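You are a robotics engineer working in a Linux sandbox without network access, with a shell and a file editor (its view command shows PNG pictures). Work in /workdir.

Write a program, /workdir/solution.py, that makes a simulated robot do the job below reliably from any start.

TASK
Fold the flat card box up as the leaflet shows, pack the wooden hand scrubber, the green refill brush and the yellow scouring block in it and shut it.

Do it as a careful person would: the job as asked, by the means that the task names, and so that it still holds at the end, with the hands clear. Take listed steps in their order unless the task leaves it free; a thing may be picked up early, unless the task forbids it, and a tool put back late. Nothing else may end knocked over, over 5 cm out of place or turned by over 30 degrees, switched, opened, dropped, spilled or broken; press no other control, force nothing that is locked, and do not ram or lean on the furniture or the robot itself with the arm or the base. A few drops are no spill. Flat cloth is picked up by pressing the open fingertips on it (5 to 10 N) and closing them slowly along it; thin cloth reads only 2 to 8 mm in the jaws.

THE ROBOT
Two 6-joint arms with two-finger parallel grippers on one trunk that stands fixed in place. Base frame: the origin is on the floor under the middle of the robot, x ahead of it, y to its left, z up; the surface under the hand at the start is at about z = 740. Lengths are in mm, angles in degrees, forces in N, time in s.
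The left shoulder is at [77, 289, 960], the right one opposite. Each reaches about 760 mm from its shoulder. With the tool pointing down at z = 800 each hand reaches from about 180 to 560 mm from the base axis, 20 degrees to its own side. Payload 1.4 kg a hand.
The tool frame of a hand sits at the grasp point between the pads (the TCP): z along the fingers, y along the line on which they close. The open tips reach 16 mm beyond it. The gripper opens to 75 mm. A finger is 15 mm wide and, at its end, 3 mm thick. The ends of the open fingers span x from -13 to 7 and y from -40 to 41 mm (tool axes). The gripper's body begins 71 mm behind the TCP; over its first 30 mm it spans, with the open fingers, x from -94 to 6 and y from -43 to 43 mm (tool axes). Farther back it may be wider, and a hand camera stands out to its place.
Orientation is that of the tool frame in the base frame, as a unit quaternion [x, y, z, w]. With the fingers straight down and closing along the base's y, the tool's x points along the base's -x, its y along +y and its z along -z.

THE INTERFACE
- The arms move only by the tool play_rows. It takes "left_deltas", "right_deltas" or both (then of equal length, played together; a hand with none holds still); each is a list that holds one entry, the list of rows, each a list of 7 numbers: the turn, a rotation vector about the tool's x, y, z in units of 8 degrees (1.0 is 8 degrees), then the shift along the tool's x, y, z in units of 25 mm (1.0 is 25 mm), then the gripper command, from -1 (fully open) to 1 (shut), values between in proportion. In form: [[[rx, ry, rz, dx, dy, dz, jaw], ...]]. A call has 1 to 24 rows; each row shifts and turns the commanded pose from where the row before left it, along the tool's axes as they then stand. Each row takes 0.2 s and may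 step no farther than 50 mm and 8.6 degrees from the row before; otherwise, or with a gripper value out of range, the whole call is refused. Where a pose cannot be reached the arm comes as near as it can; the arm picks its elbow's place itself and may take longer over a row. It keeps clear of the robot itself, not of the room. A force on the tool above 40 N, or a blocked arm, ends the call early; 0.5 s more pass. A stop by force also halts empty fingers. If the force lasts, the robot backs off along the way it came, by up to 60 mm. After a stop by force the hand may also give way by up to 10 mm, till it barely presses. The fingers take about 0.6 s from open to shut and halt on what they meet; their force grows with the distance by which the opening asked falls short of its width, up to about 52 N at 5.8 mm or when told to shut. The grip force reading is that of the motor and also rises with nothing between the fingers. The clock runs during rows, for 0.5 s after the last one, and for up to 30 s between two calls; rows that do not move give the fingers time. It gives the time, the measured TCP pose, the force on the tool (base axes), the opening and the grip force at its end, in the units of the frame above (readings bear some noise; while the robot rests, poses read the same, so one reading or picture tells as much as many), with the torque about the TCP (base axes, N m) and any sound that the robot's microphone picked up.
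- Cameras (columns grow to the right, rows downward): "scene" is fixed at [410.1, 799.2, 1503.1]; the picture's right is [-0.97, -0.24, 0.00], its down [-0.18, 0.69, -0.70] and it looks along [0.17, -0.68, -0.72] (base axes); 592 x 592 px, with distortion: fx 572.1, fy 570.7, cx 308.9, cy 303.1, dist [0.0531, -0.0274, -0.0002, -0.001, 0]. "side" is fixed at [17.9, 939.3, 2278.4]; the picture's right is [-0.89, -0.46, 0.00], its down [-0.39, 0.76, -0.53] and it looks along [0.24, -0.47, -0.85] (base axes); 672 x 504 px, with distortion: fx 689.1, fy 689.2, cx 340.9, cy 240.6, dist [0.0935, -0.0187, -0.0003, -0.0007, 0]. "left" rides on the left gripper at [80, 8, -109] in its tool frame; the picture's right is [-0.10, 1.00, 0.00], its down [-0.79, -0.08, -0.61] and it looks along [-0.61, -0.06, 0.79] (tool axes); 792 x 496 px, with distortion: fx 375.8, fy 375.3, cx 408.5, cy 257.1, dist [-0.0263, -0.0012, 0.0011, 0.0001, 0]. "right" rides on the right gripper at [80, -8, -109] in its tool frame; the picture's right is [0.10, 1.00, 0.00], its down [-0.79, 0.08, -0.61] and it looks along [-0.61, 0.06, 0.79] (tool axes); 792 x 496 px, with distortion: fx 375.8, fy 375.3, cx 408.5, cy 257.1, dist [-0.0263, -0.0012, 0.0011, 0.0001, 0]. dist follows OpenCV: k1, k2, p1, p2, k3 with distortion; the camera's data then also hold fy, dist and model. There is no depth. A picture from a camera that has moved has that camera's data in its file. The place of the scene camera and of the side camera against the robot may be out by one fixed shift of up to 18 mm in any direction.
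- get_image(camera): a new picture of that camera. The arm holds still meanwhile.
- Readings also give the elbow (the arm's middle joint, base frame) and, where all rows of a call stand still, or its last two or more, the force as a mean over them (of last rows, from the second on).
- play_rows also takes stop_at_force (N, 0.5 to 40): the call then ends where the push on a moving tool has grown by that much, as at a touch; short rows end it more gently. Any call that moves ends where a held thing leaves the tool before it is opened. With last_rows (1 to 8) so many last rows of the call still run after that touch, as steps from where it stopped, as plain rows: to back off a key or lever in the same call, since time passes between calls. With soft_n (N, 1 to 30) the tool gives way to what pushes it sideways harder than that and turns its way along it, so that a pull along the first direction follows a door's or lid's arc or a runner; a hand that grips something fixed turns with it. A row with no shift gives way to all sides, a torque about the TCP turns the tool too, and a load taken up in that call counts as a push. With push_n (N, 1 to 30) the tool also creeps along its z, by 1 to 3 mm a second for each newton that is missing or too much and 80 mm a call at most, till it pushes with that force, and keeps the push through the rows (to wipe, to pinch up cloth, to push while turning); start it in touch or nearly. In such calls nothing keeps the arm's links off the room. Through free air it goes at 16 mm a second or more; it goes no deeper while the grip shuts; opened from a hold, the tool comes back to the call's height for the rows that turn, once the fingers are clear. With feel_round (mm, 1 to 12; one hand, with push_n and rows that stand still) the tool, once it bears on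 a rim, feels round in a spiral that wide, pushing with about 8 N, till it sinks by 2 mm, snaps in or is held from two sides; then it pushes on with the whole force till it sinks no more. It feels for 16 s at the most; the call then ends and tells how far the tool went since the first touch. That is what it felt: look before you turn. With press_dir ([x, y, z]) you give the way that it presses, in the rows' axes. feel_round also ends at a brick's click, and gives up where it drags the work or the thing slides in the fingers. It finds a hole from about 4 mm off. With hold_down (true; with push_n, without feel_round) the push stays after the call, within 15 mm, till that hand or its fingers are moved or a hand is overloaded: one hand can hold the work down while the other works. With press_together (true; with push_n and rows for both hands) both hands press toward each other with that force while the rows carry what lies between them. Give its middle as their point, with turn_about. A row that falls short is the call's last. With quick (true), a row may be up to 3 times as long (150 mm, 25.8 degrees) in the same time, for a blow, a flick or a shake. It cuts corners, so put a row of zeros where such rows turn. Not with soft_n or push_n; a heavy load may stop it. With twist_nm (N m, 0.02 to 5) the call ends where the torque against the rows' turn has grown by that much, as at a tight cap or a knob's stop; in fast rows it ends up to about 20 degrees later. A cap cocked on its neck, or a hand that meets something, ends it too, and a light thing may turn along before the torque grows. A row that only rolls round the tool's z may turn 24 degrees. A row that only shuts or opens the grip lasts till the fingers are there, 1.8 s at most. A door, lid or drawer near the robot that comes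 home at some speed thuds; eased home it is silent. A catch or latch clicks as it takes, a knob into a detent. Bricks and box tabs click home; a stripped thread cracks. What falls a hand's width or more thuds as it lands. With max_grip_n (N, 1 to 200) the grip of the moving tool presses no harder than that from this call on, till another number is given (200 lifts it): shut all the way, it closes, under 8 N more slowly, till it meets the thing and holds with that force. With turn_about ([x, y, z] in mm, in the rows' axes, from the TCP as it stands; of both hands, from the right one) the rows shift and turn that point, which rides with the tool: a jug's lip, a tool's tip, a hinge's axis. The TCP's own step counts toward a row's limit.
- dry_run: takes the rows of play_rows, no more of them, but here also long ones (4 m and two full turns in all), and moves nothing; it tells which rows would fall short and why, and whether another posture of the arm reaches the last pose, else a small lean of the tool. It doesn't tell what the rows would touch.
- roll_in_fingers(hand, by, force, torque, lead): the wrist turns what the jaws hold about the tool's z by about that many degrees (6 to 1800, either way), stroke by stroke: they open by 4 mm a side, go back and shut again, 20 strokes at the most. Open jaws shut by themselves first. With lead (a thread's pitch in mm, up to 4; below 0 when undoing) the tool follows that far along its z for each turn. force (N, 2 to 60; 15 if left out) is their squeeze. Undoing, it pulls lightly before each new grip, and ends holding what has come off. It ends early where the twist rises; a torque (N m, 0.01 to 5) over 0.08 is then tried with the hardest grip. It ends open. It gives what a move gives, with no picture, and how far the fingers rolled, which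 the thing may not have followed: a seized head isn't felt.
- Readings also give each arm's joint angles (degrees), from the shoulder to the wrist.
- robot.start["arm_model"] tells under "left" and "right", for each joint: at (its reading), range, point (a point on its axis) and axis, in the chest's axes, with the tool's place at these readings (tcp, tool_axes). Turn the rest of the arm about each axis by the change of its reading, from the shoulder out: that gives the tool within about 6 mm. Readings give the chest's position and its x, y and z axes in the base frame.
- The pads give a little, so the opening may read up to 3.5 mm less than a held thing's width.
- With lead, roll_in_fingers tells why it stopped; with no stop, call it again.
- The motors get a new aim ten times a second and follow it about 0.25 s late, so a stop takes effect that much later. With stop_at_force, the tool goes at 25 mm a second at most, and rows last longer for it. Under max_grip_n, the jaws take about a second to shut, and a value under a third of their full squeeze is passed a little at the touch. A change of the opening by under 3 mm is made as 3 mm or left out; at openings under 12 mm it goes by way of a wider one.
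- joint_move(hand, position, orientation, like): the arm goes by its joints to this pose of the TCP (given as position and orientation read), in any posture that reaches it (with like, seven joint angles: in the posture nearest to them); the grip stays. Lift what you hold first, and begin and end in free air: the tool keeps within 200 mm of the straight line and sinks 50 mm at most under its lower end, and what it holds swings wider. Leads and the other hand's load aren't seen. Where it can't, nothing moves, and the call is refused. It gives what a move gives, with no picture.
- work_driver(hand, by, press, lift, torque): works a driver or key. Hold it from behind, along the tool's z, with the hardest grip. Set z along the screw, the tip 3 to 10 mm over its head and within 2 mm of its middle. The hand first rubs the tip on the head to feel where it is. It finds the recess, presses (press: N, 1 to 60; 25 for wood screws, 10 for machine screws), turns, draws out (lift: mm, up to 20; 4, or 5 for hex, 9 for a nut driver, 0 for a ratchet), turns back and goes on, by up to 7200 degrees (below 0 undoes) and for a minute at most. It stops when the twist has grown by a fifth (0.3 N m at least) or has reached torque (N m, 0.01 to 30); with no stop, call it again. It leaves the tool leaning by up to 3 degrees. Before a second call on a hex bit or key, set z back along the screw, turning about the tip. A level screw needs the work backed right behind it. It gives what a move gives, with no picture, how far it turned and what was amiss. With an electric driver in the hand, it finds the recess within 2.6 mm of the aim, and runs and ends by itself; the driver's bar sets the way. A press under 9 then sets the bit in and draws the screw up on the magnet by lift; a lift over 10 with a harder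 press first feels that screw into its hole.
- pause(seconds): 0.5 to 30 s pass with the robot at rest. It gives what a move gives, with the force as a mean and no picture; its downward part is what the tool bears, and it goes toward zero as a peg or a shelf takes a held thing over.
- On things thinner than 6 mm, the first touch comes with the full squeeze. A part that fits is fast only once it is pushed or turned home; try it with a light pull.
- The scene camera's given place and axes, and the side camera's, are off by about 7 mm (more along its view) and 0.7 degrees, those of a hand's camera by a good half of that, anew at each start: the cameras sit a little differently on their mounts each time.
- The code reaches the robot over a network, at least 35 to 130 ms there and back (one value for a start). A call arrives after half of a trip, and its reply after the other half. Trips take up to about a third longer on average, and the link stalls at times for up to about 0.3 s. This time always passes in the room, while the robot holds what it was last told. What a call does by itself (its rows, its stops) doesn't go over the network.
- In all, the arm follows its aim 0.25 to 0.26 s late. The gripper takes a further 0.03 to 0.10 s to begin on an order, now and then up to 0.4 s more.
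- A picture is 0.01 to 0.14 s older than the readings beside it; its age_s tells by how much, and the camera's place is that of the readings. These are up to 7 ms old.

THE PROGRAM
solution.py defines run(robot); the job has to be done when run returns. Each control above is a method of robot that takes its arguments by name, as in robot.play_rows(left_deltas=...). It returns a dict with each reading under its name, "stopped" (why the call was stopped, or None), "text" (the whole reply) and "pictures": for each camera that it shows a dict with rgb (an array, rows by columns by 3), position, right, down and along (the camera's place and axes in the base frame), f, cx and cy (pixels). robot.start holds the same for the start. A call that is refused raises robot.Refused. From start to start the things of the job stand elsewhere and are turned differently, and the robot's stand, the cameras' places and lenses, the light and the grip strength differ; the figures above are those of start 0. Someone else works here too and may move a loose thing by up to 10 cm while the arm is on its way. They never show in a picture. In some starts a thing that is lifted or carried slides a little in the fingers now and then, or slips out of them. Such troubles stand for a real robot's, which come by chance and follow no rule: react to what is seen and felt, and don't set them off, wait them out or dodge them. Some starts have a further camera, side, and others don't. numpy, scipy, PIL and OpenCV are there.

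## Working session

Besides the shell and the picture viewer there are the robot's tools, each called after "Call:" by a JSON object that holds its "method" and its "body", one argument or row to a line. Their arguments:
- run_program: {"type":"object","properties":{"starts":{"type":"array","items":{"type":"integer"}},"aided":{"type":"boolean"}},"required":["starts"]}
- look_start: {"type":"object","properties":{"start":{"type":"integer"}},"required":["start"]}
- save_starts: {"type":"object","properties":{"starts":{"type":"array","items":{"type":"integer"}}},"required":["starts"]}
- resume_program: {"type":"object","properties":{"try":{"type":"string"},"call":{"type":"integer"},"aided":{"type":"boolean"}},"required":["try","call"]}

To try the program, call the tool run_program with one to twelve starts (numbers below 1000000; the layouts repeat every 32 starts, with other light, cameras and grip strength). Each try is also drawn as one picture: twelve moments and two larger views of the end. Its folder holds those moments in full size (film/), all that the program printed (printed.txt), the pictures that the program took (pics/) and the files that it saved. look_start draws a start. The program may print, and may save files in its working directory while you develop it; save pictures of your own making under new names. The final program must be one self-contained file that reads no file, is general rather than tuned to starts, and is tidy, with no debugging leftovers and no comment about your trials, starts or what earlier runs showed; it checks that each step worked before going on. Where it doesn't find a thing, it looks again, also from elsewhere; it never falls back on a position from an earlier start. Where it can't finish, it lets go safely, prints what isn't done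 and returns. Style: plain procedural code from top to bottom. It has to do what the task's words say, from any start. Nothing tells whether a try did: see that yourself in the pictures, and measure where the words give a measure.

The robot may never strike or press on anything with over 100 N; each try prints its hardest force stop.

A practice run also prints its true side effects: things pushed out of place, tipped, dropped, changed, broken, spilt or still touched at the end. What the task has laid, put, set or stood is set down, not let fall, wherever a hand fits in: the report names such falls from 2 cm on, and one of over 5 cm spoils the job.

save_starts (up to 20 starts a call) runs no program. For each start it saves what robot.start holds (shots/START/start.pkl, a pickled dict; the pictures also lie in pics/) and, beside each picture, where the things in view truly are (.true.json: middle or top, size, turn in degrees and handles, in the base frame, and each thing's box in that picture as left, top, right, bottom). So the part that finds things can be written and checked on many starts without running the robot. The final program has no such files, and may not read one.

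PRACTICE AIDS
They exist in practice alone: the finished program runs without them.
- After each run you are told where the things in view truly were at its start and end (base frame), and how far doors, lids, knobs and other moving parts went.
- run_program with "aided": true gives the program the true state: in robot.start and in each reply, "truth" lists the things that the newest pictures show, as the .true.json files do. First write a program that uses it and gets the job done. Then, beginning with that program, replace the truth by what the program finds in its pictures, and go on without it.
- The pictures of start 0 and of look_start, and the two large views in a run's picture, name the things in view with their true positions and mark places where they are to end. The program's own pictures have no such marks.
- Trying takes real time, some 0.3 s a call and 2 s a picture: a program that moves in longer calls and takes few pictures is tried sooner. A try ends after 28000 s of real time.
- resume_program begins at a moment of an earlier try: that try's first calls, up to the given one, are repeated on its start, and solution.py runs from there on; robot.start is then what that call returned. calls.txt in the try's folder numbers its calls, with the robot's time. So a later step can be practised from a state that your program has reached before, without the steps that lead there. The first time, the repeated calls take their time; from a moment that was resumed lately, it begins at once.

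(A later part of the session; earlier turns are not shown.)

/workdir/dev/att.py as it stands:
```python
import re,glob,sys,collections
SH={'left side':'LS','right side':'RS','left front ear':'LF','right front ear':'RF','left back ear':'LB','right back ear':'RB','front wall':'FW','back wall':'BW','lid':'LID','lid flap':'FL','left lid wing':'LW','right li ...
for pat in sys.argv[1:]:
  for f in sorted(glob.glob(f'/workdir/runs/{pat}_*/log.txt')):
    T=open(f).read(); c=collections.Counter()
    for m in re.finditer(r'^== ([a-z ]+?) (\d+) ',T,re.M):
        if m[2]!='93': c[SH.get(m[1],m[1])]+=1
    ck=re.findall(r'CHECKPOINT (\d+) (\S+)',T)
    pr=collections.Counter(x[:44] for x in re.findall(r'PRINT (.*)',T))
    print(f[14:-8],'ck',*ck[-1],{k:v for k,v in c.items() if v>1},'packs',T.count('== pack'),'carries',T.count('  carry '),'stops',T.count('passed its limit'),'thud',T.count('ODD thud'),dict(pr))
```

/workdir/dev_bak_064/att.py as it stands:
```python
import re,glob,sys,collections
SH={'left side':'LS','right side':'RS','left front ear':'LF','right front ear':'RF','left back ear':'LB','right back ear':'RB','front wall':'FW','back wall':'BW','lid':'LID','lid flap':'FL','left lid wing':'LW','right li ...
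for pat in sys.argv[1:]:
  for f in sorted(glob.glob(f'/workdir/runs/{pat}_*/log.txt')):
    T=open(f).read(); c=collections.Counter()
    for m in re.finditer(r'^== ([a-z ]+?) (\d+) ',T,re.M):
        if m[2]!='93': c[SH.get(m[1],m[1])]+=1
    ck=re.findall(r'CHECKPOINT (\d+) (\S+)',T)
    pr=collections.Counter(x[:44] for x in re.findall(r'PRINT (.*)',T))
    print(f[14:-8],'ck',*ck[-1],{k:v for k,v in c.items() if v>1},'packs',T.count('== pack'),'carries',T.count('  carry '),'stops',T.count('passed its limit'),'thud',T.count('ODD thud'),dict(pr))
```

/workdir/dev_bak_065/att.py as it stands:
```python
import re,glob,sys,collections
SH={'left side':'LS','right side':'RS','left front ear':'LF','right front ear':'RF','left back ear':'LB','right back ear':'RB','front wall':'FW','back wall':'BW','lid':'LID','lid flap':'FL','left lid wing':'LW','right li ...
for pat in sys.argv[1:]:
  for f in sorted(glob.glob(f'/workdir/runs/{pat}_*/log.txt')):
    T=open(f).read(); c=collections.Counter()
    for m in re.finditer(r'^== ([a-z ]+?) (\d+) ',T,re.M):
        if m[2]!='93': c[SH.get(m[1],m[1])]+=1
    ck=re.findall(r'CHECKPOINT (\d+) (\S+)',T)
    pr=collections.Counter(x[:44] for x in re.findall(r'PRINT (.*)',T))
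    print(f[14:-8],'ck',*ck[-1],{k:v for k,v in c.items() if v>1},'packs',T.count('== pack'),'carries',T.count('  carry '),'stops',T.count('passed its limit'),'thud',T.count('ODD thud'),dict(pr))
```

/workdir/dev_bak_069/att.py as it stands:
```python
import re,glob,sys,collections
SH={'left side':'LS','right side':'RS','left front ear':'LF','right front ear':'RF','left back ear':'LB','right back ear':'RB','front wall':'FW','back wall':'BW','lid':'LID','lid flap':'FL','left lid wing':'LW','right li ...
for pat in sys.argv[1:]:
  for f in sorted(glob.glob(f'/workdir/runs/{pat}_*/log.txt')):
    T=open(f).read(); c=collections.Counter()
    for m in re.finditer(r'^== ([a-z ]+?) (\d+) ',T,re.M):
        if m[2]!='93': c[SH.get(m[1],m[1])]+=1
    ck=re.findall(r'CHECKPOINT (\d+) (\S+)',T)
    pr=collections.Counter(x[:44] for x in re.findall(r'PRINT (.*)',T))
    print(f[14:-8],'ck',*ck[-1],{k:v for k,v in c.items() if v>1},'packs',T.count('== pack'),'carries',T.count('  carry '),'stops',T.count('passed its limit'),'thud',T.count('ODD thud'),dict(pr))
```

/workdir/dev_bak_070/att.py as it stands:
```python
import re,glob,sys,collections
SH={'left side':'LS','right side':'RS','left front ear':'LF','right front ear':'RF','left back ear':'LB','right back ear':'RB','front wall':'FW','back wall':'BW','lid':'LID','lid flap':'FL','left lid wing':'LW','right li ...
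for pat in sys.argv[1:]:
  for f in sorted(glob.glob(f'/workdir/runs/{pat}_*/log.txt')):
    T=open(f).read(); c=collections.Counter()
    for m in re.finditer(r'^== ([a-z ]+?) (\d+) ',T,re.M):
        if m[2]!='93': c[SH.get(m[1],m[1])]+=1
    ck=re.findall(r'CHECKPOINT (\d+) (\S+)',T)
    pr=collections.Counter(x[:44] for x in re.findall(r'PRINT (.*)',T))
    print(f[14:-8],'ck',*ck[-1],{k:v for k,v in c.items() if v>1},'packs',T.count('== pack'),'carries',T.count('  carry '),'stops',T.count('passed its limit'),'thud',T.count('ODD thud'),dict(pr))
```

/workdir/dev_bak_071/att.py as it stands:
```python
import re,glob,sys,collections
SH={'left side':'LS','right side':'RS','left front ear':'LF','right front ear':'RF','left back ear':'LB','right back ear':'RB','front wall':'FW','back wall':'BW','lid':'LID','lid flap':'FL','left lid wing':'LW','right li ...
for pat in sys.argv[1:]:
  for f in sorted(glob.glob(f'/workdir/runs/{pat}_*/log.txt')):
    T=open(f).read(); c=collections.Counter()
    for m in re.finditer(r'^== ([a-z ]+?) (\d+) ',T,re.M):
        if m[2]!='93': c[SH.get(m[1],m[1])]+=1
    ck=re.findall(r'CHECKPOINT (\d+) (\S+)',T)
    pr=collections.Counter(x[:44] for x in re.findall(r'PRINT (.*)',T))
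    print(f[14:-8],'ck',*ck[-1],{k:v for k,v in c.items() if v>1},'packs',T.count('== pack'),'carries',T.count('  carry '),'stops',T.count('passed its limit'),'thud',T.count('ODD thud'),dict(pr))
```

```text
truly, parts that move: flat card box front wall turns from 90 (shut) to 0 (open) degrees: -0 at the start, -0 to 90.5 on the way, 89.5 at the end; flat card box wall top turns from 90 (shut) to 0 (open) degrees: -0 at the start, -0 to 99 on the way, 82.2 at the end; flat card box left side turns from 90 (shut) to 0 (open) degrees: -0 at the start, -0 to 151.7 on the way, 90.6 at the end; flat card box right side turns from 90 (shut) to 0 (open) degrees: -0 at the start, -0 to 157.2 on the way, 91.1 at the end; flat card box back wall turns from 90 (shut) to 0 (open) degrees: -0 at the start, -1.6 to 90.5 on the way, 87.8 at the end; flat card box inner wall turns from 90 (shut) to 0 (open) degrees: -0 at the start, -1.5 to 109.4 on the way, 97 at the end; flat card box left front ear turns from 90 (shut) to 0 (open) degrees: -0 at the start, -46.7 to 160.3 on the way, 89.6 at the end; flat card box right front ear turns from 90 (shut) to 0 (open) degrees: -0 at the start, -65.9 to 162.4 on the way, 89.6 at the end

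start 335: the program ran to its end; ended at 1650 s after 1005 calls; force stops 0; side effects: none; picture: runs/071_start335/film.png
truly, at the start (base frame, mm): flat card box middle [376.0, 213.0, 741.0], turned -147.0 degrees; wooden hand scrubber middle [324.0, -268.0, 754.0], turned -58.0 degrees; flat card box inside top [376.0, 212.0, 743.0], turned -147.0 degrees; green refill brush middle [400.0, -230.0, 754.0], turned 118.0 degrees; yellow scouring block middle [474.0, -187.0, 754.0], turned -65.0 degrees; grey order tray middle [399.0, -227.0, 746.0], turned -62.0 degrees; flat card box right back ear middle [327.0, 61.0, 741.0], turned to 0.0 degrees (shut 90.0, open 0.0); flat card box right side middle [272.0, 147.0, 741.0], turned to 0.0 degrees (shut 90.0, open 0.0); flat card box back wall middle [431.0, 126.0, 741.0], turned to -0.0 degrees (shut 90.0, open 0.0); flat card box right lid wing middle [391.0, -20.0, 741.0], turned to 0.0 degrees (shut 90.0, open 0.0); flat card box right front ear middle [217.0, 233.0, 741.0], turned to -0.0 degrees (shut 90.0, open 0.0); flat card box lid middle [484.0, 44.0, 741.0], turned to 0.0 degrees (shut 90.0, open 0.0); flat card box front wall middle [320.0, 300.0, 741.0], turned to -0.0 degrees (shut 90.0, open 0.0); flat card box wall top middle [304.0, 325.0, 741.0], turned to -0.0 degrees (shut 90.0, open 0.0); flat card box left back ear middle [534.0, 193.0, 741.0], turned to 0.0 degrees (shut 90.0, open 0.0); flat card box lid flap middle [534.0, -35.0, 741.0], turned to 0.0 degrees (shut 90.0, open 0.0)
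truly, at the end (base frame, mm): flat card box middle [382.0, 113.0, 741.0], turned -7.0 degrees; wooden hand scrubber middle [410.0, 91.0, 753.0], turned -7.0 degrees; flat card box inside top [382.0, 115.0, 743.0], turned -7.0 degrees; yellow scouring block middle [343.0, 129.0, 753.0], turned -97.0 degrees; flat card box wall top middle [373.0, 41.0, 795.0], turned to 81.9 degrees (shut 90.0, open 0.0); flat card box left front ear middle [306.0, 49.0, 768.0], turned to 89.6 degrees (shut 90.0, open 0.0); flat card box inner wall middle [373.0, 44.0, 769.0], turned to 97.3 degrees (shut 90.0, open 0.0); flat card box front wall middle [372.0, 37.0, 768.0], turned to 89.5 degrees (shut 90.0, open 0.0); flat card box lid middle [383.0, 120.0, 791.0], turned to 94.8 degrees (shut 90.0, open 0.0); flat card box lid flap middle [374.0, 49.0, 766.0], turned to 85.0 degrees (shut 90.0, open 0.0); flat card box left back ear middle [325.0, 195.0, 768.0], turned to 89.5 degrees (shut 90.0, open 0.0); flat card box left lid wing middle [292.0, 130.0, 771.0], turned to 93.0 degrees (shut 90.0, open 0.0); flat card box right front ear middle [440.0, 32.0, 768.0], turned to 89.6 degrees (shut 90.0, open 0.0); flat card box left side middle [287.0, 126.0, 768.0], turned to 90.3 degrees (shut 90.0, open 0.0); flat card box back wall middle [392.0, 191.0, 768.0], turned to 87.8 degrees (shut 90.0, open 0.0); flat card box right lid wing middle [473.0, 107.0, 771.0], turned to 92.9 degrees (shut 90.0, open 0.0)
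truly, parts that move: flat card box right back ear turns from 90 (shut) to 0 (open) degrees: 0 at the start, -44.1 to 168.7 on the way, 89.5 at the end; flat card box right side turns from 90 (shut) to 0 (open) degrees: 0 at the start, 0 to 151.1 on the way, 89.8 at the end; flat card box back wall turns from 90 (shut) to 0 (open) degrees: -0 at the start, -0.6 to 90.5 on the way, 87.8 at the end; flat card box right lid wing turns from 90 (shut) to 0 (open) degrees: 0 at the start, 0 to 167.9 on the way, 92.9 at the end; flat card box right front ear turns from 90 (shut) to 0 (open) degrees: -0 at the start, -44.1 to 161.9 on the way, 89.6 at the end; flat card box lid turns from 90 (shut) to 0 (open) degrees: 0 at the start, -0.4 to 94.8 on the way, 94.8 at the end; flat card box front wall turns from 90 (shut) to 0 (open) degrees: -0 at the start, -0 to 90.5 on the way, 89.5 at the end; flat card box wall top turns from 90 (shut) to 0 (open) degrees: -0 at the start, -0 to 97.8 on the way, 81.9 at the end

start 336: the program ran to its end; ended at 1684 s after 1003 calls; force stops 0; side effects: none; picture: runs/071_start336/film.png
truly, at the start (base frame, mm): flat card box middle [374.0, 175.0, 741.0], turned -29.0 degrees; wooden hand scrubber middle [548.0, -228.0, 754.0], turned 21.0 degrees; flat card box inside top [374.0, 176.0, 743.0], turned -29.0 degrees; green refill brush middle [527.0, -145.0, 754.0], turned -163.0 degrees; yellow scouring block middle [500.0, -65.0, 754.0], turned 14.0 degrees; flat card box front wall middle [324.0, 84.0, 741.0], turned to -0.0 degrees (shut 90.0, open 0.0); flat card box wall top middle [310.0, 58.0, 741.0], turned to -0.0 degrees (shut 90.0, open 0.0); flat card box inner wall middle [296.0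, 32.0, 741.0], turned to 0.0 degrees (shut 90.0, open 0.0); flat card box left front ear middle [216.0, 144.0, 741.0], turned to -0.0 degrees (shut 90.0, open 0.0); flat card box left side middle [266.0, 234.0, 741.0], turned to -0.0 degrees (shut 90.0, open 0.0); flat card box right front ear middle [432.0, 26.0, 741.0], turned to -0.0 degrees (shut 90.0, open 0.0); flat card box right side middle [482.0, 116.0, 741.0], turned to 0.0 degrees (shut 90.0, open 0.0); flat card box back wall middle [423.0, 265.0, 741.0], turned to -0.0 degrees (shut 90.0, open 0.0); flat card box left back ear middle [315.0, 324.0, 741.0], turned to 0.0 degrees (shut 90.0, open 0.0); flat card box right back ear middle [531.0, 206.0, 741.0], turned to 0.0 degrees (shut 90.0, open 0.0); flat card box lid middle [470.0, 351.0, 741.0], turned to 0.0 degrees (shut 90.0, open 0.0)
truly, at the end (base frame, mm): flat card box middle [399.0, 101.0, 741.0], turned -8.0 degrees; wooden hand scrubber middle [424.0, 77.0, 753.0], turned -8.0 degrees; flat card box inside top [399.0, 103.0, 743.0], turned -8.0 degrees; green refill brush middle [429.0, 134.0, 753.0], turned -77.0 degrees; yellow scouring block middle [359.0, 116.0, 753.0], turned 81.0 degrees; flat card box wall top middle [388.0, 29.0, 795.0], turned to 81.9 degrees (shut 90.0, open 0.0); flat card box lid middle [400.0, 108.0, 793.0], turned to 93.5 degrees (shut 90.0, open 0.0); flat card box inner wall middle [389.0, 32.0, 769.0], turned to 97.2 degrees (shut 90.0, open 0.0); flat card box front wall middle [388.0, 25.0, 768.0], turned to 89.5 degrees (shut 90.0, open 0.0); flat card box lid flap middle [389.0, 37.0, 769.0], turned to 86.3 degrees (shut 90.0, open 0.0); flat card box left front ear middle [322.0, 38.0, 768.0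], turned to 89.6 degrees (shut 90.0, open 0.0); flat card box left back ear middle [343.0, 184.0, 768.0], turned to 89.5 degrees (shut 90.0, open 0.0); flat card box right front ear middle [455.0, 19.0, 768.0], turned to 89.6 degrees (shut 90.0, open 0.0); flat card box left lid wing middle [308.0, 119.0, 773.0], turned to 89.8 degrees (shut 90.0, open 0.0); flat card box left side middle [303.0, 115.0, 768.0], turned to 90.0 degrees (shut 90.0, open 0.0); flat card box back wall middle [410.0, 178.0, 768.0], turned to 87.7 degrees (shut 90.0, open 0.0)
truly, parts that move: flat card box front wall turns from 90 (shut) to 0 (open) degrees: -0 at the start, -0 to 90.5 on the way, 89.5 at the end; flat card box wall top turns from 90 (shut) to 0 (open) degrees: -0 at the start, -0 to 98.6 on the way, 81.9 at the end; flat card box inner wall turns from 90 (shut) to 0 (open) degrees: 0 at the start, -1.2 to 103.7 on the way, 97.2 at the end; flat card box left front ear turns from 90 (shut) to 0 (open) degrees: -0 at the start, -36.6 to 161 on the way, 89.6 at the end; flat card box left side turns from 90 (shut) to 0 (open) degrees: -0 at the start, -0 to 149.1 on the way, 90 at the end; flat card box right front ear turns from 90 (shut) to 0 (open) degrees: -0 at the start, -45.6 to 163.1 on the way, 89.6 at the end; flat card box right side turns from 90 (shut) to 0 (open) degrees: 0 at the start, 0 to 151.5 on the way, 89.8 at the end; flat card box back wall turns from 90 (shut) to 0 (open) degrees: -0 at the start, -1.2 to 90.5 on the way, 87.7 at the end

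start 338: the program ran to its end; ended at 1769 s after 1041 calls; force stops 0; side effects: none; picture: runs/071_start338/film.png
truly, at the start (base frame, mm): flat card box middle [332.0, 125.0, 741.0], turned 16.0 degrees; wooden hand scrubber middle [383.0, -206.0, 754.0], turned 84.0 degrees; flat card box inside top [331.0, 126.0, 743.0], turned 16.0 degrees; green refill brush middle [300.0, -188.0, 754.0], turned -100.0 degrees; yellow scouring block middle [215.0, -176.0, 754.0], turned 77.0 degrees; flat card box left side middle [214.0, 90.0, 741.0], turned to 0.0 degrees (shut 90.0, open 0.0); flat card box front wall middle [361.0, 25.0, 741.0], turned to -0.0 degrees (shut 90.0, open 0.0); flat card box back wall middle [303.0, 224.0, 741.0], turned to -0.0 degrees (shut 90.0, open 0.0); grey order tray middle [299.0, -191.0, 746.0], turned 80.0 degrees; flat card box wall top middle [369.0, -3.0, 741.0], turned to -0.0 degrees (shut 90.0, open 0.0); flat card box left front ear middle [243.0, -8.0, 741.0], turned to -0.0 degrees (shut 90.0, open 0.0); flat card box left back ear middle [185.0, 189.0, 741.0], turned to 0.0 degrees (shut 90.0, open 0.0); flat card box right side middle [450.0, 159.0, 741.0], turned to 0.0 degrees (shut 90.0, open 0.0); flat card box inner wall middle [378.0, -31.0, 741.0], turned to 0.0 degrees (shut 90.0, open 0.0); flat card box right front ear middle [479.0, 61.0, 741.0], turned to -0.0 degrees (shut 90.0, open 0.0); flat card box right back ear middle [421.0, 258.0, 741.0], turned to 0.0 degrees (shut 90.0, open 0.0)
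truly, at the end (base frame, mm): flat card box middle [382.0, 114.0, 741.0], turned -6.0 degrees; wooden hand scrubber middle [410.0, 91.0, 753.0], turned -6.0 degrees; flat card box inside top [382.0, 115.0, 743.0], turned -6.0 degrees; flat card box wall top middle [374.0, 41.0, 795.0], turned to 80.5 degrees (shut 90.0, open 0.0); flat card box front wall middle [373.0, 37.0, 768.0], turned to 89.5 degrees (shut 90.0, open 0.0); flat card box inner wall middle [374.0, 44.0, 770.0], turned to 98.6 degrees (shut 90.0, open 0.0); flat card box left front ear middle [307.0, 48.0, 768.0], turned to 89.6 degrees (shut 90.0, open 0.0); flat card box lid flap middle [375.0, 49.0, 769.0], turned to 86.1 degrees (shut 90.0, open 0.0); flat card box left back ear middle [323.0, 194.0, 768.0], turned to 89.5 degrees (shut 90.0, open 0.0); flat card box lid middle [382.0, 121.0, 793.0], turned to 93.7 degrees (shut 90.0, open 0.0); flat card box right front ear middle [441.0, 33.0, 768.0], turned to 89.6 degrees (shut 90.0, open 0.0); flat card box left lid wing middle [291.0, 128.0, 772.0], turned to 90.2 degrees (shut 90.0, open 0.0); flat card box left side middle [286.0, 124.0, 768.0], turned to 90.5 degrees (shut 90.0, open 0.0); flat card box back wall middle [390.0, 191.0, 768.0], turned to 87.7 degrees (shut 90.0, open 0.0); flat card box right lid wing middle [473.0, 108.0, 772.0], turned to 91.6 degrees (shut 90.0, open 0.0); flat card box right side middle [478.0, 103.0, 768.0], turned to 89.5 degrees (shut 90.0, open 0.0)
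truly, parts that move: flat card box left side turns from 90 (shut) to 0 (open) degrees: 0 at the start, 0 to 152.1 on the way, 90.5 at the end; flat card box front wall turns from 90 (shut) to 0 (open) degrees: -0 at the start, -0.5 to 90.5 on the way, 89.5 at the end; flat card box back wall turns from 90 (shut) to 0 (open) degrees: -0 at the start, -1.3 to 90.5 on the way, 87.7 at the end; flat card box wall top turns from 90 (shut) to 0 (open) degrees: -0 at the start, -0 to 98.7 on the way, 80.5 at the end; flat card box left front ear turns from 90 (shut) to 0 (open) degrees: -0 at the start, -47 to 160.4 on the way, 89.6 at the end; flat card box left back ear turns from 90 (shut) to 0 (open) degrees: 0 at the start, -46.9 to 159 on the way, 89.5 at the end; flat card box right side turns from 90 (shut) to 0 (open) degrees: 0 at the start, 0 to 147.3 on the way, 89.5 at the end; flat card box inner wall turns from 90 (shut) to 0 (open) degrees: 0 at the start, 0 to 111.7 on the way, 98.6 at the end

start 346: the program ran to its end; ended at 1939 s after 1128 calls; force stops 0; side effects: none; picture: runs/071_start346/film.png
truly, at the start (base frame, mm): flat card box middle [476.0, 72.0, 741.0], turned 17.0 degrees; wooden hand scrubber middle [387.0, -176.0, 754.0], turned 151.0 degrees; flat card box inside top [476.0, 73.0, 743.0], turned 17.0 degrees; green refill brush middle [339.0, -245.0, 754.0], turned -33.0 degrees; yellow scouring block middle [295.0, -318.0, 754.0], turned 144.0 degrees; grey order tray middle [341.0, -247.0, 746.0], turned 147.0 degrees; flat card box left back ear middle [329.0, 134.0, 741.0], turned to 0.0 degrees (shut 90.0, open 0.0); flat card box left side middle [358.0, 36.0, 741.0], turned to 0.0 degrees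 (shut 90.0, open 0.0); flat card box left front ear middle [388.0, -62.0, 741.0], turned to -0.0 degrees (shut 90.0, open 0.0); flat card box left lid wing middle [310.0, 235.0, 741.0], turned to 0.0 degrees (shut 90.0, open 0.0); flat card box back wall middle [446.0, 171.0, 741.0], turned to -0.0 degrees (shut 90.0, open 0.0); flat card box lid middle [418.0, 264.0, 741.0], turned to 0.0 degrees (shut 90.0, open 0.0); flat card box front wall middle [506.0, -27.0, 741.0], turned to -0.0 degrees (shut 90.0, open 0.0); flat card box inner wall middle [523.0, -84.0, 741.0], turned to 0.0 degrees (shut 90.0, open 0.0); flat card box wall top middle [515.0, -56.0, 741.0], turned to -0.0 degrees (shut 90.0, open 0.0); flat card box lid flap middle [391.0, 354.0, 741.0], turned to 0.0 degrees (shut 90.0, open 0.0)
truly, at the end (base frame, mm): flat card box middle [389.0, 115.0, 741.0], turned -6.0 degrees; wooden hand scrubber middle [422.0, 93.0, 753.0], turned 175.0 degrees; flat card box inside top [389.0, 117.0, 743.0], turned -6.0 degrees; green refill brush middle [419.0, 149.0, 753.0], turned 35.0 degrees; yellow scouring block middle [348.0, 137.0, 753.0], turned -95.0 degrees; flat card box wall top middle [382.0, 42.0, 795.0], turned to 81.7 degrees (shut 90.0, open 0.0); flat card box left front ear middle [315.0, 49.0, 768.0], turned to 89.6 degrees (shut 90.0, open 0.0); flat card box front wall middle [382.0, 39.0, 768.0], turned to 89.5 degrees (shut 90.0, open 0.0); flat card box inner wall middle [382.0, 46.0, 769.0], turned to 97.4 degrees (shut 90.0, open 0.0); flat card box lid flap middle [383.0, 50.0, 769.0], turned to 86.1 degrees (shut 90.0, open 0.0); flat card box lid middle [390.0, 122.0, 793.0], turned to 93.7 degrees (shut 90.0, open 0.0);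 flat card box left back ear middle [330.0, 195.0, 768.0], turned to 89.5 degrees (shut 90.0, open 0.0); flat card box left lid wing middle [299.0, 128.0, 772.0], turned to 91.9 degrees (shut 90.0, open 0.0); flat card box left side middle [293.0, 125.0, 768.0], turned to 90.4 degrees (shut 90.0, open 0.0); flat card box right front ear middle [448.0, 36.0, 768.0], turned to 89.6 degrees (shut 90.0, open 0.0); flat card box back wall middle [397.0, 193.0, 768.0], turned to 87.7 degrees (shut 90.0, open 0.0)
truly, parts that move: flat card box left back ear turns from 90 (shut) to 0 (open) degrees: 0 at the start, -50 to 161.1 on the way, 89.5 at the end; flat card box left side turns from 90 (shut) to 0 (open) degrees: 0 at the start, 0 to 152.6 on the way, 90.4 at the end; flat card box left front ear turns from 90 (shut) to 0 (open) degrees: -0 at the start, -50.1 to 161.8 on the way, 89.6 at the end; flat card box left lid wing turns from 90 (shut) to 0 (open) degrees: 0 at the start, 0 to 165.6 on the way, 91.9 at the end; flat card box back wall turns from 90 (shut) to 0 (open) degrees: -0 at the start, -1.1 to 90.5 on the way, 87.7 at the end; flat card box lid turns from 90 (shut) to 0 (open) degrees: 0 at the start, -0.4 to 93.7 on the way, 93.7 at the end; flat card box front wall turns from 90 (shut) to 0 (open) degrees: -0 at the start, -0 to 90.5 on the way, 89.5 at the end; flat card box inner wall turns from 90 (shut) to 0 (open) degrees: 0 at the start, 0 to 111.1 on the way, 97.4 at the end

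start 347: the program ran to its end; ended at 2272 s after 1348 calls; force stops 0; side effects: order tray was pushed out of place; picture: runs/071_start347/film.png
truly, at the start (base frame, mm): flat card box middle [346.0, 199.0, 741.0], turned -9.0 degrees; wooden hand scrubber middle [404.0, -106.0, 754.0], turned 179.0 degrees; flat card box inside top [346.0, 200.0, 743.0], turned -9.0 degrees; green refill brush middle [395.0, -190.0, 754.0], turned -5.0 degrees; yellow scouring block middle [391.0, -275.0, 754.0], turned 172.0 degrees; flat card box front wall middle [330.0, 97.0, 741.0], turned to -0.0 degrees (shut 90.0, open 0.0); flat card box wall top middle [325.0, 67.0, 741.0], turned to -0.0 degrees (shut 90.0, open 0.0); grey order tray middle [398.0, -190.0, 746.0], turned 175.0 degrees; flat card box inner wall middle [321.0, 38.0, 741.0], turned to 0.0 degrees (shut 90.0, open 0.0); flat card box left front ear middle [208.0, 116.0, 741.0], turned to -0.0 degrees (shut 90.0, open 0.0); flat card box right front ear middle [451.0, 78.0, 741.0], turned to -0.0 degrees (shut 90.0, open 0.0); flat card box left side middle [224.0, 218.0, 741.0], turned to 0.0 degrees (shut 90.0, open 0.0); flat card box right side middle [467.0, 180.0, 741.0], turned to 0.0 degrees (shut 90.0, open 0.0); flat card box back wall middle [362.0, 301.0, 741.0], turned to -0.0 degrees (shut 90.0, open 0.0); flat card box left back ear middle [240.0, 319.0, 741.0], turned to 0.0 degrees (shut 90.0, open 0.0); flat card box right back ear middle [483.0, 281.0, 741.0], turned to 0.0 degrees (shut 90.0, open 0.0)
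truly, at the end (base frame, mm): flat card box middle [395.0, 87.0, 741.0], turned -5.0 degrees; wooden hand scrubber middle [424.0, 64.0, 753.0], turned 175.0 degrees; flat card box inside top [396.0, 88.0, 743.0], turned -5.0 degrees; green refill brush middle [428.0, 123.0, 753.0], turned 98.0 degrees; yellow scouring block middle [356.0, 106.0, 753.0], turned -95.0 degrees; flat card box wall top middle [389.0, 14.0, 795.0], turned to 81.6 degrees (shut 90.0, open 0.0); flat card box front wall middle [389.0, 10.0, 768.0], turned to 89.5 degrees (shut 90.0, open 0.0); flat card box inner wall middle [389.0, 17.0, 769.0], turned to 97.6 degrees (shut 90.0, open 0.0); flat card box left front ear middle [322.0, 20.0, 768.0], turned to 89.6 degrees (shut 90.0, open 0.0); flat card box lid flap middle [390.0, 22.0, 768.0], turned to 85.9 degrees (shut 90.0, open 0.0); flat card box lid middle [396.0, 94.0, 792.0], turned to 93.9 degrees (shut 90.0, open 0.0); flat card box right front ear middle [456.0, 8.0, 768.0], turned to 89.6 degrees (shut 90.0, open 0.0); flat card box left back ear middle [335.0, 166.0, 768.0], turned to 89.5 degrees (shut 90.0, open 0.0); flat card box back wall middle [402.0, 164.0, 768.0], turned to 87.7 degrees (shut 90.0, open 0.0); flat card box left lid wing middle [304.0, 99.0, 772.0], turned to 90.1 degrees (shut 90.0, open 0.0); flat card box left side middle [300.0, 95.0, 768.0], turned to 90.7 degrees (shut 90.0, open 0.0)
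truly, parts that move: flat card box front wall turns from 90 (shut) to 0 (open) degrees: -0 at the start, -0 to 90.6 on the way, 89.5 at the end; flat card box wall top turns from 90 (shut) to 0 (open) degrees: -0 at the start, -0 to 98.6 on the way, 81.6 at the end; flat card box inner wall turns from 90 (shut) to 0 (open) degrees: 0 at the start, 0 to 111.3 on the way, 97.6 at the end; flat card box left front ear turns from 90 (shut) to 0 (open) degrees: -0 at the start, -36.7 to 156.6 on the way, 89.6 at the end; flat card box right front ear turns from 90 (shut) to 0 (open) degrees: -0 at the start, -48 to 162.8 on the way, 89.6 at the end; flat card box left side turns from 90 (shut) to 0 (open) degrees: 0 at the start, 0 to 149.1 on the way, 90.7 at the end; flat card box right side turns from 90 (shut) to 0 (open) degrees: 0 at the start, 0 to 152 on the way, 89.9 at the end; flat card box back wall turns from 90 (shut) to 0 (open) degrees: -0 at the start, -0.4 to 90.5 on the way, 87.7 at the end

start 337: the program ran to its end; ended at 2296 s after 1329 calls; force stops 1, the hardest at 41 N; side effects: none; picture: runs/071_start337/film.png
truly, at the start (base frame, mm): flat card box middle [447.0, 260.0, 741.0], turned -84.0 degrees; wooden hand scrubber middle [618.0, 11.0, 754.0], turned 100.0 degrees; flat card box inside top [449.0, 260.0, 743.0], turned -84.0 degrees; green refill brush middle [533.0, 6.0, 754.0], turned -84.0 degrees; yellow scouring block middle [449.0, -6.0, 754.0], turned 93.0 degrees; flat card box inner wall middle [285.0, 244.0, 741.0], turned to -0.0 degrees (shut 90.0, open 0.0); flat card box wall top middle [314.0, 247.0, 741.0], turned to -0.0 degrees (shut 90.0, open 0.0); flat card box front wall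 middle [344.0, 250.0, 741.0], turned to -0.0 degrees (shut 90.0, open 0.0); flat card box left front ear middle [333.0, 372.0, 741.0], turned to -0.0 degrees (shut 90.0, open 0.0); flat card box right front ear middle [357.0, 127.0, 741.0], turned to -0.0 degrees (shut 90.0, open 0.0); flat card box left side middle [435.0, 382.0, 741.0], turned to 0.0 degrees (shut 90.0, open 0.0); flat card box right side middle [459.0, 137.0, 741.0], turned to 0.0 degrees (shut 90.0, open 0.0); flat card box back wall middle [550.0, 270.0, 741.0], turned to -0.0 degrees (shut 90.0, open 0.0); flat card box left back ear middle [537.0, 392.0, 741.0], turned to 0.0 degrees (shut 90.0, open 0.0); flat card box right back ear middle [561.0, 148.0, 741.0], turned to 0.0 degrees (shut 90.0, open 0.0); grey order tray middle [534.0, 3.0, 746.0], turned 96.0 degrees
truly, at the end (base frame, mm): flat card box middle [368.0, 150.0, 741.0], turned 0.0 degrees; wooden hand scrubber middle [398.0, 131.0, 753.0], turned -180.0 degrees; flat card box inside top [368.0, 151.0, 743.0], turned 0.0 degrees; green refill brush middle [389.0, 189.0, 753.0], turned -10.0 degrees; yellow scouring block middle [323.0, 166.0, 753.0], turned 90.0 degrees; flat card box wall top middle [368.0, 76.0, 795.0], turned to 85.6 degrees (shut 90.0, open 0.0); flat card box left front ear middle [301.0, 76.0, 768.0], turned to 89.6 degrees (shut 90.0, open 0.0); flat card box front wall middle [368.0, 73.0, 768.0], turned to 89.5 degrees (shut 90.0, open 0.0); flat card box inner wall middle [368.0, 80.0, 769.0], turned to 93.6 degrees (shut 90.0, open 0.0); flat card box lid flap middle [368.0, 85.0, 767.0], turned to 85.3 degrees (shut 90.0, open 0.0); flat card box left back ear middle [300.0, 223.0, 768.0],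 turned to 89.6 degrees (shut 90.0, open 0.0); flat card box lid middle [368.0, 157.0, 792.0], turned to 94.5 degrees (shut 90.0, open 0.0); flat card box back wall middle [368.0, 227.0, 768.0], turned to 87.8 degrees (shut 90.0, open 0.0); flat card box right front ear middle [435.0, 76.0, 768.0], turned to 89.6 degrees (shut 90.0, open 0.0); flat card box left lid wing middle [277.0, 154.0, 771.0], turned to 93.2 degrees (shut 90.0, open 0.0); flat card box left side middle [271.0, 150.0, 768.0], turned to 89.7 degrees (shut 90.0, open 0.0)
truly, parts that move: flat card box inner wall turns from 90 (shut) to 0 (open) degrees: -0 at the start, -0.1 to 106.5 on the way, 93.6 at the end; flat card box wall top turns from 90 (shut) to 0 (open) degrees: -0 at the start, -0 to 99.3 on the way, 85.6 at the end; flat card box front wall turns from 90 (shut) to 0 (open) degrees: -0 at the start, -0.1 to 91.2 on the way, 89.5 at the end; flat card box left front ear turns from 90 (shut) to 0 (open) degrees: -0 at the start, -27.7 to 146.2 on the way, 89.6 at the end; flat card box right front ear turns from 90 (shut) to 0 (open) degrees: -0 at the start, -39.3 to 172 on the way, 89.6 at the end; flat card box left side turns from 90 (shut) to 0 (open) degrees: 0 at the start, 0 to 146.3 on the way, 89.7 at the end; flat card box right side turns from 90 (shut) to 0 (open) degrees: 0 at the start, 0 to 149.8 on the way, 89.8 at the end; flat card box back wall turns from 90 (shut) to 0 (open) degrees: -0 at the start, -3.7 to 90.5 on the way, 87.8 at the end

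start 344: the program ran to its end; ended at 1731 s after 1004 calls; force stops 0; side effects: none; picture: runs/071_start344/film.png
truly, at the start (base frame, mm): flat card box middle [391.0, 246.0, 741.0], turned -77.0 degrees; wooden hand scrubber middle [596.0, -163.0, 754.0], turned 81.0 degrees; flat card box inside top [393.0, 246.0, 743.0], turned -77.0 degrees; green refill brush middle [514.0, -141.0, 754.0], turned -103.0 degrees; yellow scouring block middle [430.0, -124.0, 754.0], turned 74.0 degrees; flat card box front wall middle [291.0, 222.0, 741.0], turned to -0.0 degrees (shut 90.0, open 0.0); flat card box wall top middle [262.0, 215.0, 741.0], turned to -0.0 degrees (shut 90.0, open 0.0); flat card box right front ear middle [320.0, 102.0, 741.0], turned to -0.0 degrees (shut 90.0, open 0.0); flat card box right side middle [420.0, 126.0, 741.0], turned to 0.0 degrees (shut 90.0, open 0.0); flat card box inner wall middle [233.0, 208.0, 741.0], turned to -0.0 degrees (shut 90.0, open 0.0); flat card box left front ear middle [263.0, 342.0, 741.0], turned to -0.0 degrees (shut 90.0, open 0.0); flat card box back wall middle [492.0, 270.0, 741.0], turned to -0.0 degrees (shut 90.0, open 0.0); flat card box left side middle [363.0, 366.0, 741.0], turned to 0.0 degrees (shut 90.0, open 0.0); flat card box right back ear middle [519.0, 150.0, 741.0], turned to 0.0 degrees (shut 90.0, open 0.0); flat card box left back ear middle [463.0, 389.0, 741.0], turned to 0.0 degrees (shut 90.0, open 0.0); flat card box lid middle [587.0, 292.0, 741.0], turned to 0.0 degrees (shut 90.0, open 0.0)
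truly, at the end (base frame, mm): flat card box middle [397.0, 113.0, 741.0], turned -5.0 degrees; wooden hand scrubber middle [427.0, 89.0, 753.0], turned -6.0 degrees; flat card box inside top [397.0, 115.0, 743.0], turned -5.0 degrees; green refill brush middle [428.0, 142.0, 753.0], turned -128.0 degrees; yellow scouring block middle [358.0, 128.0, 753.0], turned 85.0 degrees; flat card box wall top middle [390.0, 40.0, 795.0], turned to 82.7 degrees (shut 90.0, open 0.0); flat card box front wall middle [390.0, 36.0, 768.0], turned to 89.5 degrees (shut 90.0, open 0.0); flat card box inner wall middle [391.0, 43.0, 769.0], turned to 96.4 degrees (shut 90.0, open 0.0); flat card box left front ear middle [324.0, 46.0, 768.0], turned to 89.6 degrees (shut 90.0, open 0.0); flat card box lid flap middle [391.0, 48.0, 766.0], turned to 84.9 degrees (shut 90.0, open 0.0); flat card box lid middle [397.0, 120.0, 791.0], turned to 94.9 degrees (shut 90.0, open 0.0); flat card box right front ear middle [457.0, 34.0, 768.0], turned to 89.6 degrees (shut 90.0, open 0.0); flat card box left back ear middle [337.0, 192.0, 768.0], turned to 89.5 degrees (shut 90.0, open 0.0); flat card box left lid wing middle [305.0, 126.0, 771.0], turned to 89.8 degrees (shut 90.0, open 0.0); flat card box left side middle [301.0, 121.0, 768.0], turned to 90.8 degrees (shut 90.0, open 0.0); flat card box back wall middle [404.0, 190.0, 768.0], turned to 87.8 degrees (shut 90.0, open 0.0)
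truly, parts that move: flat card box front wall turns from 90 (shut) to 0 (open) degrees: -0 at the start, -0 to 90.5 on the way, 89.5 at the end; flat card box wall top turns from 90 (shut) to 0 (open) degrees: -0 at the start, -0 to 98.7 on the way, 82.7 at the end; flat card box right front ear turns from 90 (shut) to 0 (open) degrees: -0 at the start, -44.4 to 161.3 on the way, 89.6 at the end; flat card box right side turns from 90 (shut) to 0 (open) degrees: 0 at the start, 0 to 151.3 on the way, 90.1 at the end; flat card box inner wall turns from 90 (shut) to 0 (open) degrees: -0 at the start, -0 to 108.5 on the way, 96.4 at the end; flat card box left front ear turns from 90 (shut) to 0 (open) degrees: -0 at the start, -28.6 to 165 on the way, 89.6 at the end; flat card box back wall turns from 90 (shut) to 0 (open) degrees: -0 at the start, -1.1 to 90.5 on the way, 87.8 at the end; flat card box left side turns from 90 (shut) to 0 (open) degrees: 0 at the start, 0 to 147.2 on the way, 90.8 at the end

start 323: the program ran to its end; ended at 1807 s after 1053 calls; force stops 0; side effects: none; picture: runs/071_start323/film.png
truly, at the start (base frame, mm): flat card box middle [431.0, 230.0, 741.0], turned -43.0 degrees; wooden hand scrubber middle [357.0, -82.0, 754.0], turned -102.0 degrees; flat card box inside top [432.0, 231.0, 743.0], turned -43.0 degrees; green refill brush middle [438.0, -109.0, 754.0], turned 74.0 degrees; yellow scouring block middle [520.0, -130.0, 754.0], turned -109.0 degrees; flat card box front wall middle [360.0, 155.0, 741.0], turned to -0.0 degrees (shut 90.0, open 0.0); flat card box left side middle [341.0, 314.0, 741.0], turned to 0.0 degrees (shut 90.0, open 0.0); flat card box wall top middle [340.0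, 133.0, 741.0], turned to -0.0 degrees (shut 90.0, open 0.0); flat card box left front ear middle [271.0, 239.0, 741.0], turned to -0.0 degrees (shut 90.0, open 0.0); grey order tray middle [439.0, -106.0, 746.0], turned -106.0 degrees; flat card box inner wall middle [320.0, 111.0, 741.0], turned to 0.0 degrees (shut 90.0, open 0.0); flat card box back wall middle [501.0, 306.0, 741.0], turned to -0.0 degrees (shut 90.0, open 0.0); flat card box left back ear middle [411.0, 389.0, 741.0], turned to 0.0 degrees (shut 90.0, open 0.0); flat card box right side middle [521.0, 146.0, 741.0], turned to 0.0 degrees (shut 90.0, open 0.0); flat card box right front ear middle [451.0, 71.0, 741.0], turned to -0.0 degrees (shut 90.0, open 0.0); flat card box right back ear middle [591.0, 221.0, 741.0], turned to 0.0 degrees (shut 90.0, open 0.0)
truly, at the end (base frame, mm): flat card box middle [393.0, 103.0, 741.0], turned -8.0 degrees; wooden hand scrubber middle [416.0, 81.0, 753.0], turned -8.0 degrees; flat card box inside top [393.0, 105.0, 743.0], turned -8.0 degrees; green refill brush middle [421.0, 135.0, 753.0], turned 147.0 degrees; yellow scouring block middle [354.0, 120.0, 753.0], turned -98.0 degrees; flat card box wall top middle [383.0, 30.0, 795.0], turned to 82.6 degrees (shut 90.0, open 0.0); flat card box left back ear middle [336.0, 185.0, 768.0], turned to 89.5 degrees (shut 90.0, open 0.0); flat card box back wall middle [403.0, 180.0, 768.0], turned to 87.8 degrees (shut 90.0, open 0.0); flat card box lid middle [394.0, 110.0, 791.0], turned to 94.9 degrees (shut 90.0, open 0.0); flat card box left lid wing middle [303.0, 120.0, 771.0], turned to 91.6 degrees (shut 90.0, open 0.0); flat card box front wall middle [383.0, 27.0, 768.0], turned to 89.5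 degrees (shut 90.0, open 0.0); flat card box inner wall middle [384.0, 34.0, 769.0], turned to 96.5 degrees (shut 90.0, open 0.0); flat card box left front ear middle [317.0, 39.0, 768.0], turned to 89.6 degrees (shut 90.0, open 0.0); flat card box left side middle [297.0, 116.0, 768.0], turned to 90.1 degrees (shut 90.0, open 0.0); flat card box lid flap middle [384.0, 39.0, 766.0], turned to 84.9 degrees (shut 90.0, open 0.0); flat card box right back ear middle [469.0, 167.0, 768.0], turned to 89.5 degrees (shut 90.0, open 0.0)
truly, parts that move: flat card box front wall turns from 90 (shut) to 0 (open) degrees: -0 at the start, -0 to 90.6 on the way, 89.5 at the end; flat card box left side turns from 90 (shut) to 0 (open) degrees: 0 at the start, 0 to 147.8 on the way, 90.1 at the end; flat card box wall top turns from 90 (shut) to 0 (open) degrees: -0 at the start, -0 to 98.3 on the way, 82.6 at the end; flat card box left front ear turns from 90 (shut) to 0 (open) degrees: -0 at the start, -31.1 to 160.3 on the way, 89.6 at the end; flat card box inner wall turns from 90 (shut) to 0 (open) degrees: 0 at the start, -1.2 to 105.3 on the way, 96.5 at the end; flat card box back wall turns from 90 (shut) to 0 (open) degrees: -0 at the start, -1.3 to 90.5 on the way, 87.8 at the end; flat card box left back ear turns from 90 (shut) to 0 (open) degrees: 0 at the start, -31 to 156.7 on the way, 89.5 at the end; flat card box right side turns from 90 (shut) to 0 (open) degrees: 0 at the start, 0 to 155.5 on the way, 90.1 at the end

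start 369: the program ran to its end; ended at 2395 s after 1343 calls; force stops 0; side effects: none; picture: runs/071_start369/film.png
truly, at the start (base frame, mm): flat card box middle [447.0, 260.0, 741.0], turned -84.0 degrees; wooden hand scrubber middle [618.0, 11.0, 754.0], turned 100.0 degrees; flat card box inside top [449.0, 260.0, 743.0], turned -84.0 degrees; green refill brush middle [533.0, 6.0, 754.0], turned -84.0 degrees; yellow scouring block middle [449.0, -6.0, 754.0], turned 93.0 degrees; flat card box wall top middle [314.0, 247.0, 741.0], turned to -0.0 degrees (shut 90.0, open 0.0); flat card box inner wall middle [285.0, 244.0, 741.0], turned to -0.0 degrees (shut 90.0, open 0.0); flat card box front wall middle [344.0, 250.0, 741.0], turned to -0.0 degrees (shut 90.0, open 0.0); flat card box right front ear middle [357.0, 127.0, 741.0], turned to -0.0 degrees (shut 90.0, open 0.0); flat card box left front ear middle [333.0, 372.0, 741.0], turned to -0.0 degrees (shut 90.0, open 0.0); flat card box right side middle [459.0, 137.0, 741.0], turned to 0.0 degrees (shut 90.0, open 0.0); flat card box left side middle [435.0, 382.0, 741.0], turned to 0.0 degrees (shut 90.0, open 0.0); flat card box back wall middle [550.0, 270.0, 741.0], turned to -0.0 degrees (shut 90.0, open 0.0); flat card box right back ear middle [561.0, 148.0, 741.0], turned to 0.0 degrees (shut 90.0, open 0.0); flat card box left back ear middle [537.0, 392.0, 741.0], turned to 0.0 degrees (shut 90.0, open 0.0); grey order tray middle [534.0, 3.0, 746.0], turned 96.0 degrees
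truly, at the end (base frame, mm): flat card box middle [364.0, 154.0, 741.0], turned 1.0 degrees; wooden hand scrubber middle [397.0, 133.0, 753.0], turned 0.0 degrees; flat card box inside top [364.0, 156.0, 743.0], turned 1.0 degrees; green refill brush middle [383.0, 188.0, 753.0], turned -12.0 degrees; yellow scouring block middle [319.0, 167.0, 753.0], turned 91.0 degrees; flat card box wall top middle [365.0, 80.0, 795.0], turned to 84.0 degrees (shut 90.0, open 0.0); flat card box left back ear middle [296.0, 226.0, 768.0], turned to 89.5 degrees (shut 90.0, open 0.0); flat card box back wall middle [363.0, 232.0, 768.0], turned to 87.7 degrees (shut 90.0, open 0.0); flat card box lid middle [364.0, 161.0, 793.0], turned to 93.5 degrees (shut 90.0, open 0.0); flat card box left front ear middle [298.0, 80.0, 768.0], turned to 89.6 degrees (shut 90.0, open 0.0); flat card box inner wall middle [365.0, 84.0, 769.0], turned to 95.1 degrees (shut 90.0, open 0.0); flat card box lid flap middle [365.0, 89.0, 769.0], turned to 86.3 degrees (shut 90.0, open 0.0); flat card box front wall middle [365.0, 77.0, 768.0], turned to 89.5 degrees (shut 90.0, open 0.0); flat card box left lid wing middle [275.0, 157.0, 773.0], turned to 98.1 degrees (shut 90.0, open 0.0); flat card box left side middle [267.0, 153.0, 768.0], turned to 89.5 degrees (shut 90.0, open 0.0); flat card box right front ear middle [433.0, 81.0, 768.0], turned to 89.6 degrees (shut 90.0, open 0.0)
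truly, parts that move: flat card box wall top turns from 90 (shut) to 0 (open) degrees: -0 at the start, -0 to 98.1 on the way, 84 at the end; flat card box inner wall turns from 90 (shut) to 0 (open) degrees: -0 at the start, -0 to 103.1 on the way, 95.1 at the end; flat card box front wall turns from 90 (shut) to 0 (open) degrees: -0 at the start, -0.1 to 90.5 on the way, 89.5 at the end; flat card box right front ear turns from 90 (shut) to 0 (open) degrees: -0 at the start, -45.6 to 164.7 on the way, 89.6 at the end; flat card box left front ear turns from 90 (shut) to 0 (open) degrees: -0 at the start, -45.8 to 169 on the way, 89.6 at the end; flat card box right side turns from 90 (shut) to 0 (open) degrees: 0 at the start, 0 to 151.5 on the way, 89.5 at the end; flat card box left side turns from 90 (shut) to 0 (open) degrees: 0 at the start, 0 to 151.4 on the way, 89.5 at the end; flat card box back wall turns from 90 (shut) to 0 (open) degrees: -0 at the start, -1.2 to 90.5 on the way, 87.7 at the end
```

```bash
cd /workdir && python3 dev/att.py 071; tail -32 runs/071_start327/log.txt | cut -c1-260
```

```text
071_start322 ck 9 1862.5 {'LS': 2, 'RS': 2, 'RF': 3} packs 3 carries 7 stops 0 thud 0 {'the right hand is far off its path': 2}
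071_start323 ck 9 1806.6 {'LS': 2, 'RS': 2, 'FW': 2} packs 3 carries 8 stops 0 thud 0 {}
071_start327 ck 6 1378.4 {'LS': 2, 'RS': 2, 'FL': 2} packs 0 carries 7 stops 1 thud 0 {'the right arm was held up': 2, 'row 1 steps farther than a row can; nothing ': 1}
071_start329 ck 9 1929.8 {'LS': 2, 'RS': 2} packs 4 carries 8 stops 0 thud 0 {'a finger came down on the wooden hand scrubb': 1}
071_start335 ck 9 1650.1 {'LS': 2, 'RS': 2} packs 3 carries 5 stops 0 thud 0 {}
071_start336 ck 9 1684.5 {'LS': 2, 'RS': 2} packs 3 carries 6 stops 0 thud 0 {}
071_start337 ck 9 2295.7 {'LS': 2, 'RS': 2, 'FW': 3} packs 4 carries 9 stops 1 thud 0 {'the right hand is far off its path': 1}
071_start338 ck 9 1768.6 {'RS': 2, 'LS': 2} packs 5 carries 6 stops 0 thud 0 {'the wooden hand scrubber is no longer where ': 1}
071_start344 ck 9 1730.5 {'LS': 2, 'RS': 2} packs 3 carries 6 stops 0 thud 0 {}
071_start346 ck 9 1939.0 {'LS': 3, 'RS': 2, 'RF': 2} packs 4 carries 8 stops 0 thud 0 {'the right arm was held up': 1, 'the right hand is far off its path': 1}
071_start347 ck 9 2272.0 {'RS': 2, 'RW': 5, 'LID': 2} packs 3 carries 7 stops 0 thud 0 {'the lid does not go down': 1}
071_start369 ck 9 2395.4 {'LS': 2, 'RS': 2, 'RB': 2, 'FW': 2, 'LW': 3} packs 4 carries 11 stops 0 thud 0 {}
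  place [390 110 -24] -2.04
  place [390 110   8] -3.76
  place [410 160  -8] -2.05
  route [389.5 120.1  -6.5] [380 160 -16] [0.9 0.3 0.3] [87. 86. 85. 83. 82. 80. 79. 77. 76. 74. 72. 70.]
  carry left left side [30.   0.2  0.  -0.2] 2 -0.0
  #79 glance left 57/59 at 388 117 -6 err [ 2.4 -1.5 -0.2]
 [0N 2.2] [0N 2.2]    led tip [-97.1   0.4  31.5] F [ 2. -1. -2.]
  #80 look 0.91 at 379 160 -17 err [ 3.7  1.4 -0.3] LS=90 RS=90 LF=87 RF=89 LB=89 RB=93 FW=90 WT=84 IW=96 BW=35 LID=23 FL=42 LW=91(95) RW=98
== lid flap 0 left [18.   0.7 14.6  1. ] -1.71
  #81 glance right 40/49 at 379 160 -18 err [ 2.9  0.9 -1.1]
    holds tip [-40.7 -20.6   9.4] F [ 1.  1. 25.]
  #82 glance left 109/131 at 378 160 -17 err [ 2.   1.6 -0.4]
 [0N 2.2] [0N 2.2] [1N 2.2]  ODD None None ['left hand out of reach, approached as far as the arm can: row 1 (row 1: the arm would meet the other arm; short by 13.0 mm and 2.0 degrees)']
REFUSED
  ODD None stopped in row 5 (right hand): the force on the tool passed its limit at 50 N (the readings are from after the stop) (forearm on the other arm); the commanded pose is now the measured one []
      ['fold_flap', 'lead', 'servo', 'follow', 'send'] (array([ 44.7,  38.2,  88.9,  81.6, 156.2,  38.3]), [-1.5, -1.3, 0.7]) (array([ 61.5,  47.6,  93.5,  14.6,  83.6, -76.5]), [-1.6, -3.6, 3.2])
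REFUSED
REFUSED
PRINT the right arm was held up
  ODD None stopped in row 4 (right hand): the arm was blocked (forearm on the other arm); the commanded pose is now the measured one []
      ['recover', 'withdraw', 'back_off', 'go', 'follow'] (array([ 49.7,  33.7,  89.5,  85.1, 153.3,  36.4]), [1.0, -1.4, -0.2]) (array([ 63.6,  41.2,  97.3,  18.1,  83.4, -77.4]), [-4.3, -5.6, 1.2])
REFUSED
REFUSED
PRINT the right arm was held up
  RESYNC left [ 5.9 -2.5 -1.6 -0.3 -2.2  2.2]
REFUSED
  ODD None stopped in row 4 (right hand): the arm was blocked (forearm on the other arm); the commanded pose is now the measured one []
      ['look', 'travel', 'park', 'travel', 'follow'] (array([ 48.4,  30.8,  89.6,  83.2, 150.3,  34.9]), [0.2, 1.6, -0.2]) (array([ 63.7,  41.2,  96.3,  18.1,  83.5, -77.4]), [0.4, 1.4, 0.8])
REFUSED
REFUSED
PRINT row 1 steps farther than a row can; nothing moved. Not done: folding the flap in, packing, shutting the lid
  RESYNC left [-79.2 -32.7   5.3 -14.2 -61.7 -35.6]
```

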